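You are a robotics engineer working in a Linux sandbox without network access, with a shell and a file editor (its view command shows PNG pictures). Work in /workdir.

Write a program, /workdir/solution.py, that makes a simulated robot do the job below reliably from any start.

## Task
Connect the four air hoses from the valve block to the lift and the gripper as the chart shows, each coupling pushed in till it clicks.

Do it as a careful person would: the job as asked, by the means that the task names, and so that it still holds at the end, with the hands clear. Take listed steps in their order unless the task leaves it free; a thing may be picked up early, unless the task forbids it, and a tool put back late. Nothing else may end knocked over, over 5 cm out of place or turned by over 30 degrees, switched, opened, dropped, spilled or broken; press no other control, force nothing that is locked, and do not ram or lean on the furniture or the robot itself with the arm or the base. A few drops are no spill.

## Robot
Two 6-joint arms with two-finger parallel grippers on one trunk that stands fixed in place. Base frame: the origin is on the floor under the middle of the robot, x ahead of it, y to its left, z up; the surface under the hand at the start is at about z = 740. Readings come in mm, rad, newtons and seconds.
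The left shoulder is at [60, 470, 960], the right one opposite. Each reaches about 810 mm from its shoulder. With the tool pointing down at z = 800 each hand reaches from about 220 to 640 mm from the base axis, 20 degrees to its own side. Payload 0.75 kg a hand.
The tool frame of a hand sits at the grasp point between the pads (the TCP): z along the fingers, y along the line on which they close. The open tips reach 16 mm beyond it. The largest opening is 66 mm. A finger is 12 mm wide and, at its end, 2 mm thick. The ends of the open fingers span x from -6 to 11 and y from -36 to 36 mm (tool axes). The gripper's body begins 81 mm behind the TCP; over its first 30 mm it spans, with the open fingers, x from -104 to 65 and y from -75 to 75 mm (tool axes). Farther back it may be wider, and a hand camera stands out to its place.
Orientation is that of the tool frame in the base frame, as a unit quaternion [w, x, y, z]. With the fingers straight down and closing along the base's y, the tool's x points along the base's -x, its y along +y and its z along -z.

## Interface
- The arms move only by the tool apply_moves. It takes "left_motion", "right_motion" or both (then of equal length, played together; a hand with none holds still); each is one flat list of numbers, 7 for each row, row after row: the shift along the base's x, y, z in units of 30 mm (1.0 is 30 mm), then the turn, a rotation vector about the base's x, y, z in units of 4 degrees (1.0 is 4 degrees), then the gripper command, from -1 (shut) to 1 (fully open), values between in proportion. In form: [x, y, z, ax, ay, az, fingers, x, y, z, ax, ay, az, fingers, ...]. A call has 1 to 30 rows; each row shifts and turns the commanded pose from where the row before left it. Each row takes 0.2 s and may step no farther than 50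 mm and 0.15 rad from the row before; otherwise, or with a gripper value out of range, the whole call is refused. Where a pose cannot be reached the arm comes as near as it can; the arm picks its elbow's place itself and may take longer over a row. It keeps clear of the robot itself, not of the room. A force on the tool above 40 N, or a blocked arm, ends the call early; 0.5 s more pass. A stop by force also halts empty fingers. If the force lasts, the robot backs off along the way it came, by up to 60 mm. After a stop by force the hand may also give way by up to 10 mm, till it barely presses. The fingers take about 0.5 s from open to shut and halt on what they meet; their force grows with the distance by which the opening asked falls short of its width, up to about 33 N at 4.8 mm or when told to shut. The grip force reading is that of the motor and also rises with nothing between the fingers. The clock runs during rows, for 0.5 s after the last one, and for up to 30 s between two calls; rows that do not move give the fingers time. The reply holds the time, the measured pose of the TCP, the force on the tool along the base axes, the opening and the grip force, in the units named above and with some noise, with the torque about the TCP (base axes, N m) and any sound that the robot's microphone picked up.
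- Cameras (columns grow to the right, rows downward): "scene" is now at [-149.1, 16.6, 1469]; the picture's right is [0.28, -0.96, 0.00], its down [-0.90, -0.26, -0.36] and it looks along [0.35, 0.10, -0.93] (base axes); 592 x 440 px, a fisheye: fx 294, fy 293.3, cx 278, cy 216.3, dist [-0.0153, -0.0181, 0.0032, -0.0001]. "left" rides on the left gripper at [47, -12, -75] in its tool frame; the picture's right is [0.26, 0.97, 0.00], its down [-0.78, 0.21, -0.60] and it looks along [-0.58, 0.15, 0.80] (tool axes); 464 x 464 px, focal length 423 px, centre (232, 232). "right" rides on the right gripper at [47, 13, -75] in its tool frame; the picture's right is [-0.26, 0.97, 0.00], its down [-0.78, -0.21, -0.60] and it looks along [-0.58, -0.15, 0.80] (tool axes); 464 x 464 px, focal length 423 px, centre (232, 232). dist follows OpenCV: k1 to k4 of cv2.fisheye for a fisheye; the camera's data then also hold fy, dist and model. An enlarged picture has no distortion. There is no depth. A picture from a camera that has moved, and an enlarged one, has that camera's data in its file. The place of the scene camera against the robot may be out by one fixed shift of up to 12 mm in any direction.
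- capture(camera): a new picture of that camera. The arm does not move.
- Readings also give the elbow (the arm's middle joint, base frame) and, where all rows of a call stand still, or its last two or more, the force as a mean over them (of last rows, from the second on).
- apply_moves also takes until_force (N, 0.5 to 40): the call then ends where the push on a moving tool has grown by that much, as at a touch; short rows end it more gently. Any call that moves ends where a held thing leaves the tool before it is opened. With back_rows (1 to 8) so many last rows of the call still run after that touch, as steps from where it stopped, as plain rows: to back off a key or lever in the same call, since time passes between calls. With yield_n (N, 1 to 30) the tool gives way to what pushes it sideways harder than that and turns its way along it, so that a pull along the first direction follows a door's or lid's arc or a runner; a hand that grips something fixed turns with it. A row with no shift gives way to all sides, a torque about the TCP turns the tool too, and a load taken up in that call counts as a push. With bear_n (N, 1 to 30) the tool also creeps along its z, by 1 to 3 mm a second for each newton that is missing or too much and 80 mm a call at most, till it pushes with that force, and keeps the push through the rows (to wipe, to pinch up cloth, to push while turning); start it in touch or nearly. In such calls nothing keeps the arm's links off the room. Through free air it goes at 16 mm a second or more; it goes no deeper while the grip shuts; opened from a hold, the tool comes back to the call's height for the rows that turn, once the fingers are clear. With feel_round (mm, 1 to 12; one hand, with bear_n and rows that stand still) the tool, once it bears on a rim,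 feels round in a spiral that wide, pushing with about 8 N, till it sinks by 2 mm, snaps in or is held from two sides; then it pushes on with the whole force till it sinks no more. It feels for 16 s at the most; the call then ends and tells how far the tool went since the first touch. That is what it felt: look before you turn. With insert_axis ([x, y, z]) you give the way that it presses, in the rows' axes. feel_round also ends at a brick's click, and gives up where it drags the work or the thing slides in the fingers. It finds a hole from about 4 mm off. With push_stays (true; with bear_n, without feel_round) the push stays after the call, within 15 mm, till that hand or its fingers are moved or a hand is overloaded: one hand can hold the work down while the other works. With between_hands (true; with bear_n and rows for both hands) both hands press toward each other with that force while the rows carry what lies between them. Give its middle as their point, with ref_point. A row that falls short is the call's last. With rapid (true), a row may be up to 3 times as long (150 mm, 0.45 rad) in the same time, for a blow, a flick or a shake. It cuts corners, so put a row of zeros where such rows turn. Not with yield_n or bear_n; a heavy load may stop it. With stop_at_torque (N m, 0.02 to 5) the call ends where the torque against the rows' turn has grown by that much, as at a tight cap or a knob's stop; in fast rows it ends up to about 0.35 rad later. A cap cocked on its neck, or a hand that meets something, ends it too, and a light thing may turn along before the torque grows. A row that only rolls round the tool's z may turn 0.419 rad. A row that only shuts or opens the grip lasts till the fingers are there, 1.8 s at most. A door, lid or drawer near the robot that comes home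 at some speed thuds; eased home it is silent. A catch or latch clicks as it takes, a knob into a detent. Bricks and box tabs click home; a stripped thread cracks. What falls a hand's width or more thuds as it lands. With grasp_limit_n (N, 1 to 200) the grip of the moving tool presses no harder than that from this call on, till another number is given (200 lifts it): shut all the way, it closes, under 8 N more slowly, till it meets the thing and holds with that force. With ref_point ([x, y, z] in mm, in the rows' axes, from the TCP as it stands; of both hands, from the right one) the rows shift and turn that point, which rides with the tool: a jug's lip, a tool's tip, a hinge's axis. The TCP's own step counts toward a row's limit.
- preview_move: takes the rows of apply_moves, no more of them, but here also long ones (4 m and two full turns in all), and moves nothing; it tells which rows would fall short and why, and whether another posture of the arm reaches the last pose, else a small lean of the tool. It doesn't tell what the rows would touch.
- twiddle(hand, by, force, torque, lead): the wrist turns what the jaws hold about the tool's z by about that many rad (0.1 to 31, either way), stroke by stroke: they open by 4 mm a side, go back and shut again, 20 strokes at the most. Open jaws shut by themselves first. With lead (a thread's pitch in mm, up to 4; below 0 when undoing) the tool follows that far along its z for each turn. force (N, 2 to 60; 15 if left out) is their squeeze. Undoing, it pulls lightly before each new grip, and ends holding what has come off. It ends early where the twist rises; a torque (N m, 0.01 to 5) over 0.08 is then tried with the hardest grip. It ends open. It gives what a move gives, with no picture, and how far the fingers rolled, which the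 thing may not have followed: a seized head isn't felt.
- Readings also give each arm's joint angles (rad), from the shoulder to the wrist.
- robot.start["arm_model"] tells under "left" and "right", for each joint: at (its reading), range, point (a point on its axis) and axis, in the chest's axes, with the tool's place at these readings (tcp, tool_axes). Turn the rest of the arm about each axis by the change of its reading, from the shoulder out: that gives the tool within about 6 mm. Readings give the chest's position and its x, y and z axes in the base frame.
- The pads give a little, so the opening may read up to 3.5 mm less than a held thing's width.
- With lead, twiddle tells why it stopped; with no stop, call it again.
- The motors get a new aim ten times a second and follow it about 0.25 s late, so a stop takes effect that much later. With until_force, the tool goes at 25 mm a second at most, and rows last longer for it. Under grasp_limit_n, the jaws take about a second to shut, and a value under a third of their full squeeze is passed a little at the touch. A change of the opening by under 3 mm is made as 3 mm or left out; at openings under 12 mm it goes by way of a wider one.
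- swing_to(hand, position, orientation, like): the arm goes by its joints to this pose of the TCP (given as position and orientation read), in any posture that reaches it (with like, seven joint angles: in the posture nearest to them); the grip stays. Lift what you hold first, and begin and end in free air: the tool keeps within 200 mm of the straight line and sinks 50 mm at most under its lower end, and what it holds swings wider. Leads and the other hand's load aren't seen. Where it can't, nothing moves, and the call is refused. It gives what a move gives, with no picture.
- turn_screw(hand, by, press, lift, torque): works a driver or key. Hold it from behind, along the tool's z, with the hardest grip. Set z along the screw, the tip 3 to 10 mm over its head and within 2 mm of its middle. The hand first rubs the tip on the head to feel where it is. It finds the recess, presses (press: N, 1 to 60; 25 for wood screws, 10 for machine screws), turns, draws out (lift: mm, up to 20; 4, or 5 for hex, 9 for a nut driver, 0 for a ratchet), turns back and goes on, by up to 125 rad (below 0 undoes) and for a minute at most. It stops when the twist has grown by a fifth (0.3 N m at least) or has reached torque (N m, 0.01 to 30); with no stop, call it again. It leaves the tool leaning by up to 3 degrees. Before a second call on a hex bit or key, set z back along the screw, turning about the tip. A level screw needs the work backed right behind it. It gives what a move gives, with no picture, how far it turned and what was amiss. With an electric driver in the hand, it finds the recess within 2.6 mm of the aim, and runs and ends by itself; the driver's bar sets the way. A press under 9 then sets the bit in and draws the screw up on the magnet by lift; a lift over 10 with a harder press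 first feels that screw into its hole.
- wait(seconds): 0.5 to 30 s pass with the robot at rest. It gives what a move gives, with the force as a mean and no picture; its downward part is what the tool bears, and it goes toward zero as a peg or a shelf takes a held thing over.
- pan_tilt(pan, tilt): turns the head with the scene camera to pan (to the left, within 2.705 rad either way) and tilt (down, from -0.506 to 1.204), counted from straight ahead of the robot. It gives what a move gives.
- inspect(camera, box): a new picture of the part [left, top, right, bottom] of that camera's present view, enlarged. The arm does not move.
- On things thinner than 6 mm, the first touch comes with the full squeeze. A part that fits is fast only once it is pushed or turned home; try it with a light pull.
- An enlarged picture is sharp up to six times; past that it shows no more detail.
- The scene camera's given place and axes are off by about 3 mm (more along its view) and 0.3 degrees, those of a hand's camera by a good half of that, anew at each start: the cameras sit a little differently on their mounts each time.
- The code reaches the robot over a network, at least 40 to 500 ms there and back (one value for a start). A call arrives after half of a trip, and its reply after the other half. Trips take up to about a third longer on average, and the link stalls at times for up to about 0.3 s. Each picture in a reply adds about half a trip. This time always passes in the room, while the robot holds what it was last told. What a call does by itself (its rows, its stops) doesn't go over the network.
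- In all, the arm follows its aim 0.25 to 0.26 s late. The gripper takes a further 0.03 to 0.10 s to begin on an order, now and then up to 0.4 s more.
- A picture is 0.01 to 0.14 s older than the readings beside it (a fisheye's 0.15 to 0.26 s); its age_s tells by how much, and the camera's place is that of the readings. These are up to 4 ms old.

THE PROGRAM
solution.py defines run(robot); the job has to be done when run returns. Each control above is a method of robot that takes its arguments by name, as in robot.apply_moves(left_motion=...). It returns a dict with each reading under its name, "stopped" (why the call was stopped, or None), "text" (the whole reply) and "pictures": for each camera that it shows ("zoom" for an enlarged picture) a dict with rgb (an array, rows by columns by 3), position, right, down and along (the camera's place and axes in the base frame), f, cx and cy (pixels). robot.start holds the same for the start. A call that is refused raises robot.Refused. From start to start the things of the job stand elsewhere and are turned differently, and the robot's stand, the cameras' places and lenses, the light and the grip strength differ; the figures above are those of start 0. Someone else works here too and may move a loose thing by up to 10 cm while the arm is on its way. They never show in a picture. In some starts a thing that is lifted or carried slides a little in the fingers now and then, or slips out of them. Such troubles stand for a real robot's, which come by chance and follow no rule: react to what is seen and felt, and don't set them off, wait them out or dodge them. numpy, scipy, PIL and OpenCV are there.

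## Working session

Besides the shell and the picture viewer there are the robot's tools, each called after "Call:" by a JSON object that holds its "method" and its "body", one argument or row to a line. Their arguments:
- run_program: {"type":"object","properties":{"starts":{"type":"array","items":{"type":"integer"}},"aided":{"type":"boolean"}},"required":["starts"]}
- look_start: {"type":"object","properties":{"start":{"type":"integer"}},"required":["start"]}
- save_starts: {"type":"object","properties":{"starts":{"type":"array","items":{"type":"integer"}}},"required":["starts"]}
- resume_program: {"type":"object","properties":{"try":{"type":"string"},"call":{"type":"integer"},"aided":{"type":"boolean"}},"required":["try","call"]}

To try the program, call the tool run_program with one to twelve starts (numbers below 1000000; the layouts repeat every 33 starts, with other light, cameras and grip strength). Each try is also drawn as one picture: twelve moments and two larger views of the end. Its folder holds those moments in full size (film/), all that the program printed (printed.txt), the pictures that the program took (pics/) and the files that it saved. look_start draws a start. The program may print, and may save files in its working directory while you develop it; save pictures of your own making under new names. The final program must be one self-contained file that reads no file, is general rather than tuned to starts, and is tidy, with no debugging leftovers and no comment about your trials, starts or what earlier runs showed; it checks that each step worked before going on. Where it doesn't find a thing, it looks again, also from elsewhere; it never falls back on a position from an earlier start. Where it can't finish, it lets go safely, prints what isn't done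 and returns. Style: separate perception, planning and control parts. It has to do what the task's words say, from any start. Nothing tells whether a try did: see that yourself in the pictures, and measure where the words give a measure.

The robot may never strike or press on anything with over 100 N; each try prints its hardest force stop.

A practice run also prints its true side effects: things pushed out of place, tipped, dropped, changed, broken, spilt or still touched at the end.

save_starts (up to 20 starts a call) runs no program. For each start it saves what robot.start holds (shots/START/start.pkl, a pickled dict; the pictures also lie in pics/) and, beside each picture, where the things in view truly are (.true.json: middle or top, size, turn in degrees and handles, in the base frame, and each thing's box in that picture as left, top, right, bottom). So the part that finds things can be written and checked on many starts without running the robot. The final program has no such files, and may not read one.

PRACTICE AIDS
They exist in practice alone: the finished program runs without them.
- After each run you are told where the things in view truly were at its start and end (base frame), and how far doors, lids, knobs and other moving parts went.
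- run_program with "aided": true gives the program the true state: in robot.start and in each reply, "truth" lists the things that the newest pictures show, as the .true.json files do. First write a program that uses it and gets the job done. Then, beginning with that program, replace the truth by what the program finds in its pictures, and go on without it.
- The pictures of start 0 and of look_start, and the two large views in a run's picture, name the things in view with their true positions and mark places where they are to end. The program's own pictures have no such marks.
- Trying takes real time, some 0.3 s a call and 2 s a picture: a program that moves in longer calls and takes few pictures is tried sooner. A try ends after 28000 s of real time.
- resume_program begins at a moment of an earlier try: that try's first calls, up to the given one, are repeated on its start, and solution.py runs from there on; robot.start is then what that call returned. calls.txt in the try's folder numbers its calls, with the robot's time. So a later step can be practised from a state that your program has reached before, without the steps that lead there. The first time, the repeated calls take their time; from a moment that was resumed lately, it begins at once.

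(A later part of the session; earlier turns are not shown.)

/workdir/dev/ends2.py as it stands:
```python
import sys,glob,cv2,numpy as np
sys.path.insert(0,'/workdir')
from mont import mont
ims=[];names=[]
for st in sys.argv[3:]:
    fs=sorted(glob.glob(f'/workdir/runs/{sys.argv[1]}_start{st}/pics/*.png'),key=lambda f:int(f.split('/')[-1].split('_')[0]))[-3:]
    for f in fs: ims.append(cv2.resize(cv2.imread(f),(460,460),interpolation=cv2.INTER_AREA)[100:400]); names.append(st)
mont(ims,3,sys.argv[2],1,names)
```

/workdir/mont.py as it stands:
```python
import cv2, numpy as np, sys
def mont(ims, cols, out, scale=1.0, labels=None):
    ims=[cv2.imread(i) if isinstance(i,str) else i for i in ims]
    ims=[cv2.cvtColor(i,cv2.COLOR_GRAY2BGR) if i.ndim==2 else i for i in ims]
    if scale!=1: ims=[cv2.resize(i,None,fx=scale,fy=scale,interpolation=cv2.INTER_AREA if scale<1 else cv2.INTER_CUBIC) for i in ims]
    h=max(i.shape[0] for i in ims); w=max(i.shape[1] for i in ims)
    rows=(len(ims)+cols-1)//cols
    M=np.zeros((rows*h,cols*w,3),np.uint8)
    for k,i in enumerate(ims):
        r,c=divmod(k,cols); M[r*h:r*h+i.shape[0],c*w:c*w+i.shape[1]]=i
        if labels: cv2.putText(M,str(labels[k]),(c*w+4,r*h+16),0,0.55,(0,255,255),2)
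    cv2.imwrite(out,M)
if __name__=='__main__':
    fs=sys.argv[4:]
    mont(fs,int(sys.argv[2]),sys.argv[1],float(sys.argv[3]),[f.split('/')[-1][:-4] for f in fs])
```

Call:
{"method": "run_program", "body": {
  "starts": [363,366,367,370,371,374,377,380,382,386,389,393]
}}

```text
start 363: the program ran to its end; ended at 1028 s after 486 calls; force stops 0; side effects: none; picture: runs/050_start363/film.png
truly, at the start (base frame, mm): yellow hose middle [364.0, 342.0, 743.0]; yellow coupling middle [267.0, 397.0, 746.0], turned -106.0 degrees; yellow coupling middle [252.0, 347.0, 746.0], turned -106.0 degrees; green hose middle [367.0, -253.0, 743.0]; green coupling middle [262.0, -213.0, 746.0], turned -98.0 degrees; green coupling middle [255.0, -264.0, 746.0], turned -98.0 degrees; blue hose middle [485.0, 265.0, 743.0]; blue coupling middle [374.0, 274.0, 746.0], turned -81.0 degrees; blue coupling middle [382.0, 223.0, 746.0], turned -81.0 degrees; red hose middle [530.0, -354.0, 743.0]; red coupling middle [419.0, -352.0, 746.0], turned -78.0 degrees; red coupling middle [429.0, -403.0, 746.0], turned -78.0 degrees; hose chart middle [745.0, 66.0, 873.0], turned -101.0 degrees
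truly, at the end (base frame, mm): yellow hose middle [418.0, 65.0, 809.0]; yellow coupling middle [484.0, 85.0, 808.0], turned 176.0 degrees; yellow coupling middle [339.0, 106.0, 808.0], turned 27.0 degrees; green hose middle [447.0, 119.0, 822.0]; green coupling middle [484.0, 35.0, 808.0], turned -60.0 degrees; blue hose middle [445.0, -92.0, 822.0]; blue coupling middle [484.0, -15.0, 808.0], turned -138.0 degrees; blue coupling middle [339.0, -114.0, 807.0], turned 22.0 degrees; red hose middle [418.0, -20.0, 811.0]; red coupling middle [339.0, -58.0, 808.0], turned -160.0 degrees; red coupling middle [484.0, -65.0, 808.0], turned 3.0 degrees
red hose: stopped in row 9 (right hand): the held thing left the tool; the commanded pose is now the measured one
green hose: a coupling isn't seated
All four hoses are connected.

start 366: the program ran to its end; ended at 1129 s after 534 calls; force stops 0; side effects: none; picture: runs/050_start366/film.png
truly, at the start (base frame, mm): yellow hose middle [494.0, 457.0, 743.0]; yellow coupling middle [385.0, 481.0, 746.0], turned -89.0 degrees; yellow coupling middle [386.0, 429.0, 746.0], turned -89.0 degrees; green hose middle [477.0, -220.0, 743.0]; green coupling middle [369.0, -192.0, 746.0], turned -91.0 degrees; green coupling middle [367.0, -244.0, 746.0], turned -91.0 degrees; blue hose middle [398.0, 249.0, 743.0]; blue coupling middle [319.0, 328.0, 746.0], turned -121.0 degrees; blue coupling middle [292.0, 284.0, 746.0], turned -121.0 degrees; red hose middle [511.0, -339.0, 743.0]; red coupling middle [399.0, -335.0, 746.0], turned -79.0 degrees; red coupling middle [409.0, -386.0, 746.0], turned -79.0 degrees
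truly, at the end (base frame, mm): yellow hose middle [420.0, 55.0, 814.0]; yellow coupling middle [484.0, 85.0, 808.0], turned -123.0 degrees; green hose middle [445.0, 123.0, 823.0]; green coupling middle [484.0, 35.0, 808.0], turned -35.0 degrees; blue hose middle [445.0, -91.0, 820.0]; blue coupling middle [484.0, -15.0, 808.0], turned -129.0 degrees; blue coupling middle [339.0, -114.0, 808.0], turned 27.0 degrees; red hose middle [398.0, -11.0, 878.0]; red coupling middle [484.0, -64.0, 808.0], turned -3.0 degrees; red coupling middle [339.0, -58.0, 808.0], turned 132.0 degrees
All four hoses are connected.

start 367: the program ran to its end; ended at 9941 s after 5399 calls; force stops 0; side effects: none; picture: runs/050_start367/film.png
truly, at the start (base frame, mm): yellow hose middle [450.0, 277.0, 743.0]; yellow coupling middle [354.0, 334.0, 746.0], turned -107.0 degrees; yellow coupling middle [338.0, 284.0, 746.0], turned -107.0 degrees; green hose middle [371.0, -168.0, 743.0]; green coupling middle [262.0, -143.0, 746.0], turned -89.0 degrees; green coupling middle [262.0, -195.0, 746.0], turned -89.0 degrees; blue hose middle [357.0, 373.0, 746.0]; blue coupling middle [247.0, 355.0, 746.0], turned -65.0 degrees; blue coupling middle [269.0, 308.0, 746.0], turned -65.0 degrees; red hose middle [364.0, -309.0, 743.0]; red coupling middle [252.0, -305.0, 746.0], turned -79.0 degrees; red coupling middle [262.0, -356.0, 746.0], turned -79.0 degrees; hose chart middle [687.0, 151.0, 873.0], turned -101.0 degrees
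truly, at the end (base frame, mm): yellow hose middle [385.0, 105.0, 818.0]; yellow coupling middle [289.0, 156.0, 808.0], turned 96.0 degrees; yellow coupling middle [434.0, 135.0, 808.0], turned -122.0 degrees; green hose middle [364.0, 140.0, 813.0]; green coupling middle [289.0, 212.0, 808.0], turned 81.0 degrees; green coupling middle [434.0, 85.0, 808.0], turned -85.0 degrees; blue hose middle [265.0, -399.0, 758.0]; blue coupling middle [336.0, -431.0, 746.0], turned 34.0 degrees; blue coupling middle [292.0, -283.0, 749.0], turned -64.0 degrees; red hose middle [371.0, -330.0, 758.0]; red coupling middle [368.0, -338.0, 754.0], turned -123.0 degrees; red coupling middle [339.0, -319.0, 746.0], turned -4.0 degrees; yellow agar plate middle [389.0, -857.0, 754.0], turned -77.0 degrees
red hose: the coupling has shifted in the fingers
red hose: the coupling has shifted in the fingers
red hose: the coupling has shifted in the fingers
red hose: the coupling has shifted in the fingers
blue hose: the coupling has shifted in the fingers
blue hose: the coupling has shifted in the fingers
blue hose: the coupling is stuck part of the way in
red hose: the coupling has shifted in the fingers
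blue hose: the coupling has shifted in the fingers
blue hose: the coupling has shifted in the fingers
red hose: the coupling has shifted in the fingers
blue hose: the coupling has shifted in the fingers
blue hose: the coupling won't go into its socket
blue hose: a coupling isn't seated
red hose: the hose's free end didn't hang where it could be taken
red hose: the hose's free end didn't hang where it could be taken
red hose: the fingers didn't close on what they were after
red hose: the hose's free end didn't hang where it could be taken
blue hose: the coupling has shifted in the fingers
blue hose: the coupling has shifted in the fingers
Not done: blue hose to valve port 3, blue hose to gripper port 2, red hose to valve port 4, red hose to gripper port 1.

start 370: the program ran to its end; ended at 844 s after 387 calls; force stops 0; side effects: none; picture: runs/050_start370/film.png
truly, at the start (base frame, mm): yellow hose middle [471.0, 380.0, 743.0]; yellow coupling middle [368.0, 336.0, 746.0], turned -54.0 degrees; yellow coupling middle [399.0, 294.0, 746.0], turned -54.0 degrees; green hose middle [338.0, -306.0, 743.0]; green coupling middle [233.0, -345.0, 746.0], turned -57.0 degrees; green coupling middle [262.0, -388.0, 746.0], turned -57.0 degrees; blue hose middle [341.0, 189.0, 743.0]; blue coupling middle [237.0, 147.0, 746.0], turned -82.0 degrees; red hose middle [437.0, -495.0, 743.0]; red coupling middle [347.0, -427.0, 746.0], turned -114.0 degrees; red coupling middle [327.0, -475.0, 746.0], turned -114.0 degrees; hose chart middle [624.0, 46.0, 873.0], turned -80.0 degrees; notebook middle [699.0, -540.0, 746.0], turned -96.0 degrees
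truly, at the end (base frame, mm): yellow hose middle [378.0, -33.0, 820.0]; yellow coupling middle [434.0, -15.0, 808.0], turned -165.0 degrees; yellow coupling middle [289.0, 6.0, 808.0], turned 68.0 degrees; green hose middle [399.0, 20.0, 829.0]; green coupling middle [289.0, 62.0, 808.0], turned 150.0 degrees; green coupling middle [434.0, -65.0, 808.0], turned -82.0 degrees; blue hose middle [393.0, -185.0, 817.0]; blue coupling middle [434.0, -115.0, 808.0], turned -126.0 degrees; red hose middle [369.0, -109.0, 821.0]; red coupling middle [434.0, -165.0, 808.0], turned -28.0 degrees; red coupling middle [289.0, -158.0, 808.0], turned 142.0 degrees
All four hoses are connected.

start 371: the program ran to its end; ended at 971 s after 402 calls; force stops 0; side effects: none; picture: runs/050_start371/film.png
truly, at the start (base frame, mm): yellow hose middle [455.0, 218.0, 743.0]; yellow coupling middle [377.0, 298.0, 746.0], turned -123.0 degrees; yellow coupling middle [349.0, 254.0, 746.0], turned -119.0 degrees; green hose middle [444.0, -393.0, 743.0]; green coupling middle [347.0, -338.0, 746.0], turned -106.0 degrees; green coupling middle [333.0, -388.0, 746.0], turned -106.0 degrees; blue hose middle [463.0, 143.0, 744.0]; blue coupling middle [357.0, 170.0, 746.0], turned -92.0 degrees; blue coupling middle [352.0, 123.0, 746.0], turned -89.0 degrees; red hose middle [482.0, -571.0, 743.0]; red coupling middle [406.0, -490.0, 746.0], turned -124.0 degrees
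truly, at the end (base frame, mm): yellow hose middle [416.0, -27.0, 806.0]; yellow coupling middle [484.0, -15.0, 808.0], turned -166.0 degrees; yellow coupling middle [339.0, 6.0, 808.0], turned 49.0 degrees; green hose middle [449.0, 24.0, 828.0]; green coupling middle [339.0, 62.0, 808.0], turned 160.0 degrees; green coupling middle [484.0, -65.0, 808.0], turned -55.0 degrees; blue hose middle [424.0, -180.0, 812.0]; blue coupling middle [484.0, -115.0, 808.0], turned -100.0 degrees; blue coupling middle [339.0, -214.0, 808.0], turned 82.0 degrees; red hose middle [389.0, -119.0, 874.0]; red coupling middle [484.0, -165.0, 808.0], turned -34.0 degrees; red coupling middle [339.0, -158.0, 808.0], turned 135.0 degrees
red hose: a coupling isn't seated
All four hoses are connected.

start 374: the program ran to its end; ended at 1014 s after 398 calls; force stops 0; side effects: none; picture: runs/050_start374/film.png
truly, at the start (base frame, mm): yellow hose middle [422.0, 305.0, 743.0]; yellow coupling middle [328.0, 367.0, 746.0], turned -110.0 degrees; yellow coupling middle [310.0, 318.0, 746.0], turned -110.0 degrees; green hose middle [473.0, -281.0, 743.0]; green coupling middle [363.0, -299.0, 746.0], turned -67.0 degrees; green coupling middle [383.0, -347.0, 746.0], turned -67.0 degrees; blue hose middle [553.0, 179.0, 743.0]; blue coupling middle [455.0, 152.0, 746.0], turned -75.0 degrees; blue coupling middle [468.0, 102.0, 746.0], turned -75.0 degrees; red hose middle [584.0, -391.0, 743.0]; red coupling middle [475.0, -411.0, 746.0], turned -93.0 degrees
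truly, at the end (base frame, mm): yellow hose middle [468.0, 78.0, 876.0]; yellow coupling middle [389.0, 56.0, 808.0], turned -24.0 degrees; yellow coupling middle [534.0, 35.0, 808.0], turned -158.0 degrees; green hose middle [464.0, 36.0, 881.0]; green coupling middle [534.0, -15.0, 807.0], turned -88.0 degrees; green coupling middle [389.0, 112.0, 808.0], turned 164.0 degrees; blue hose middle [502.0, -140.0, 837.0]; blue coupling middle [534.0, -65.0, 808.0], turned -123.0 degrees; blue coupling middle [389.0, -164.0, 808.0], turned 39.0 degrees; red hose middle [473.0, -54.0, 828.0]; red coupling middle [534.0, -115.0, 808.0], turned -32.0 degrees; red coupling middle [389.0, -108.0, 808.0], turned 154.0 degrees
All four hoses are connected.

start 377: the program ran to its end; ended at 1054 s after 502 calls; force stops 0; side effects: none; picture: runs/050_start377/film.png
truly, at the start (base frame, mm): yellow hose middle [456.0, 265.0, 743.0]; yellow coupling middle [365.0, 331.0, 746.0], turned -113.0 degrees; yellow coupling middle [345.0, 283.0, 746.0], turned -113.0 degrees; green hose middle [499.0, -309.0, 743.0]; blue hose middle [453.0, 124.0, 743.0]; blue coupling middle [353.0, 174.0, 746.0], turned -103.0 degrees; blue coupling middle [341.0, 123.0, 746.0], turned -103.0 degrees; red hose middle [448.0, -482.0, 743.0]; hose chart middle [714.0, -180.0, 873.0], turned -81.0 degrees; notebook middle [749.0, -540.0, 746.0], turned -96.0 degrees
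truly, at the end (base frame, mm): yellow hose middle [406.0, 44.0, 846.0]; yellow coupling middle [339.0, 6.0, 808.0], turned -20.0 degrees; yellow coupling middle [484.0, -15.0, 808.0], turned 167.0 degrees; green hose middle [421.0, -15.0, 881.0]; green coupling middle [484.0, -65.0, 808.0], turned -111.0 degrees; green coupling middle [339.0, 62.0, 808.0], turned 165.0 degrees; blue hose middle [429.0, -188.0, 815.0]; blue coupling middle [484.0, -115.0, 808.0], turned -160.0 degrees; blue coupling middle [339.0, -214.0, 808.0], turned 78.0 degrees; red hose middle [421.0, -111.0, 823.0]; red coupling middle [484.0, -165.0, 808.0], turned -63.0 degrees; red coupling middle [339.0, -158.0, 808.0], turned 153.0 degrees
All four hoses are connected.

start 380: the program ran to its end; ended at 1114 s after 482 calls; force stops 0; side effects: none; picture: runs/050_start380/film.png
truly, at the start (base frame, mm): yellow hose middle [477.0, 282.0, 743.0]; yellow coupling middle [365.0, 285.0, 746.0], turned -78.0 degrees; yellow coupling middle [376.0, 234.0, 746.0], turned -78.0 degrees; green hose middle [262.0, -339.0, 744.0]; blue hose middle [393.0, 140.0, 743.0]; blue coupling middle [282.0, 133.0, 746.0], turned -73.0 degrees; blue coupling middle [297.0, 83.0, 746.0], turned -73.0 degrees; red hose middle [430.0, -461.0, 743.0]; red coupling middle [325.0, -500.0, 746.0], turned -56.0 degrees; red coupling middle [354.0, -543.0, 746.0], turned -56.0 degrees; hose chart middle [649.0, -189.0, 873.0], turned -71.0 degrees
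truly, at the end (base frame, mm): yellow hose middle [346.0, -100.0, 825.0]; yellow coupling middle [434.0, -65.0, 808.0], turned 0.0 degrees; yellow coupling middle [289.0, -44.0, 808.0], turned -148.0 degrees; green hose middle [346.0, -89.0, 819.0]; green coupling middle [289.0, 12.0, 808.0], turned 36.0 degrees; green coupling middle [434.0, -115.0, 808.0], turned -62.0 degrees; blue hose middle [382.0, -239.0, 827.0]; blue coupling middle [433.0, -165.0, 808.0], turned -153.0 degrees; red hose middle [362.0, -164.0, 818.0]; red coupling middle [434.0, -215.0, 808.0], turned -56.0 degrees
All four hoses are connected.

start 382: the program ran to its end; ended at 1061 s after 464 calls; force stops 0; side effects: none; picture: runs/050_start382/film.png
truly, at the start (base frame, mm): yellow hose middle [450.0, 430.0, 743.0]; green hose middle [363.0, -246.0, 743.0]; green coupling middle [249.0, -243.0, 746.0], turned -62.0 degrees; green coupling middle [273.0, -289.0, 746.0], turned -62.0 degrees; blue hose middle [361.0, 245.0, 743.0]; blue coupling middle [249.0, 242.0, 746.0], turned -75.0 degrees; blue coupling middle [262.0, 192.0, 746.0], turned -75.0 degrees; red hose middle [449.0, -489.0, 743.0]; red coupling middle [356.0, -426.0, 746.0], turned -111.0 degrees; red coupling middle [338.0, -474.0, 746.0], turned -111.0 degrees; hose chart middle [641.0, 88.0, 873.0], turned -77.0 degrees
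truly, at the end (base frame, mm): yellow hose middle [438.0, 85.0, 866.0]; yellow coupling middle [339.0, 57.0, 808.0], turned -163.0 degrees; yellow coupling middle [484.0, 35.0, 808.0], turned -35.0 degrees; green hose middle [433.0, 72.0, 864.0]; green coupling middle [339.0, 112.0, 808.0], turned 164.0 degrees; green coupling middle [484.0, -15.0, 808.0], turned -53.0 degrees; blue hose middle [448.0, -138.0, 822.0]; blue coupling middle [484.0, -65.0, 808.0], turned -119.0 degrees; blue coupling middle [339.0, -164.0, 808.0], turned 20.0 degrees; red hose middle [419.0, -60.0, 820.0]; red coupling middle [484.0, -115.0, 808.0], turned -29.0 degrees
green hose: the coupling has shifted in the fingers
All four hoses are connected.

start 386: the program ran to its end; ended at 853 s after 372 calls; force stops 0; side effects: none; picture: runs/050_start386/film.png
truly, at the start (base frame, mm): yellow hose middle [530.0, 382.0, 743.0]; yellow coupling middle [419.0, 389.0, 746.0], turned -80.0 degrees; yellow coupling middle [427.0, 338.0, 746.0], turned -80.0 degrees; green hose middle [455.0, -330.0, 743.0]; green coupling middle [352.0, -287.0, 746.0], turned -100.0 degrees; green coupling middle [344.0, -338.0, 746.0], turned -100.0 degrees; blue hose middle [517.0, 168.0, 743.0]; blue coupling middle [420.0, 217.0, 746.0], turned -108.0 degrees; blue coupling middle [404.0, 167.0, 746.0], turned -108.0 degrees; red hose middle [526.0, -407.0, 743.0]; red coupling middle [414.0, -403.0, 746.0], turned -79.0 degrees; red coupling middle [424.0, -454.0, 746.0], turned -79.0 degrees
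truly, at the end (base frame, mm): yellow hose middle [526.0, 79.0, 845.0]; yellow coupling middle [439.0, 56.0, 808.0], turned -30.0 degrees; yellow coupling middle [584.0, 35.0, 808.0], turned -169.0 degrees; green hose middle [557.0, 77.0, 845.0]; green coupling middle [439.0, 112.0, 808.0], turned -146.0 degrees; green coupling middle [584.0, -15.0, 808.0], turned -101.0 degrees; blue hose middle [551.0, -149.0, 838.0]; blue coupling middle [584.0, -65.0, 808.0], turned -124.0 degrees; blue coupling middle [439.0, -164.0, 808.0], turned -41.0 degrees; red hose middle [530.0, -64.0, 822.0]; red coupling middle [439.0, -108.0, 808.0], turned -158.0 degrees; red coupling middle [584.0, -115.0, 808.0], turned 0.0 degrees
All four hoses are connected.

start 389: the program ran to its end; ended at 872 s after 403 calls; force stops 0; side effects: none; picture: runs/050_start389/film.png
truly, at the start (base frame, mm): yellow hose middle [457.0, 469.0, 743.0]; yellow coupling middle [346.0, 456.0, 746.0], turned -70.0 degrees; yellow coupling middle [364.0, 407.0, 746.0], turned -70.0 degrees; green hose middle [466.0, -294.0, 743.0]; green coupling middle [371.0, -234.0, 746.0], turned -109.0 degrees; green coupling middle [354.0, -284.0, 746.0], turned -109.0 degrees; blue hose middle [370.0, 274.0, 743.0]; blue coupling middle [258.0, 271.0, 746.0], turned -75.0 degrees; blue coupling middle [272.0, 221.0, 746.0], turned -75.0 degrees; red hose middle [405.0, -470.0, 743.0]; red coupling middle [334.0, -384.0, 746.0], turned -127.0 degrees; red coupling middle [302.0, -425.0, 746.0], turned -127.0 degrees; hose chart middle [629.0, 123.0, 873.0], turned -85.0 degrees
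truly, at the end (base frame, mm): yellow hose middle [364.0, 44.0, 818.0]; yellow coupling middle [289.0, 106.0, 808.0], turned 54.0 degrees; yellow coupling middle [434.0, 85.0, 808.0], turned -157.0 degrees; green hose middle [394.0, 115.0, 819.0]; green coupling middle [289.0, 162.0, 808.0], turned 138.0 degrees; green coupling middle [434.0, 35.0, 808.0], turned -61.0 degrees; blue hose middle [398.0, -89.0, 825.0]; blue coupling middle [434.0, -15.0, 808.0], turned -103.0 degrees; blue coupling middle [289.0, -114.0, 808.0], turned 33.0 degrees; red hose middle [388.0, -52.0, 826.0]; red coupling middle [289.0, -58.0, 808.0], turned 111.0 degrees; red coupling middle [434.0, -65.0, 808.0], turned -25.0 degrees
All four hoses are connected.

start 393: the program ran to its end; ended at 1024 s after 401 calls; force stops 0; side effects: none; picture: runs/050_start393/film.png
truly, at the start (base frame, mm): yellow hose middle [486.0, 331.0, 743.0]; yellow coupling middle [398.0, 399.0, 746.0], turned -114.0 degrees; yellow coupling middle [376.0, 352.0, 746.0], turned -114.0 degrees; green hose middle [568.0, -292.0, 743.0]; green coupling middle [490.0, -208.0, 746.0], turned -113.0 degrees; green coupling middle [470.0, -256.0, 746.0], turned -113.0 degrees; blue hose middle [478.0, 229.0, 743.0]; blue coupling middle [377.0, 277.0, 746.0], turned -102.0 degrees; blue coupling middle [366.0, 226.0, 746.0], turned -102.0 degrees; red hose middle [455.0, -399.0, 743.0]; red coupling middle [343.0, -405.0, 746.0], turned -73.0 degrees; red coupling middle [358.0, -455.0, 746.0], turned -73.0 degrees
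truly, at the end (base frame, mm): yellow hose middle [464.0, 91.0, 837.0]; yellow coupling middle [389.0, 56.0, 808.0], turned -25.0 degrees; yellow coupling middle [534.0, 35.0, 808.0], turned 172.0 degrees; green hose middle [503.0, 73.0, 849.0]; green coupling middle [389.0, 112.0, 808.0], turned 166.0 degrees; green coupling middle [534.0, -15.0, 807.0], turned -71.0 degrees; blue hose middle [498.0, -152.0, 837.0]; blue coupling middle [534.0, -65.0, 808.0], turned -155.0 degrees; blue coupling middle [389.0, -164.0, 808.0], turned 8.0 degrees; red hose middle [456.0, -151.0, 836.0]; red coupling middle [534.0, -115.0, 808.0], turned -29.0 degrees; red coupling middle [389.0, -108.0, 808.0], turned -160.0 degrees
All four hoses are connected.
```

```bash
cd /workdir && md5sum solution.py && (timeout 60 python3 dev/ends2.py 050 tmp/e1.png 363 366 370; timeout 60 python3 dev/ends2.py 050 tmp/e2.png 380 382 367); ls -la tmp/e1.png tmp/e2.png
```

```text
6eaf99786dd864c3002ec50ad11f0e11  solution.py
-rw-r--r-- 1 agent agent 1670551 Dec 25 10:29 tmp/e1.png
-rw-r--r-- 1 agent agent 1661446 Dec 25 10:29 tmp/e2.png
```

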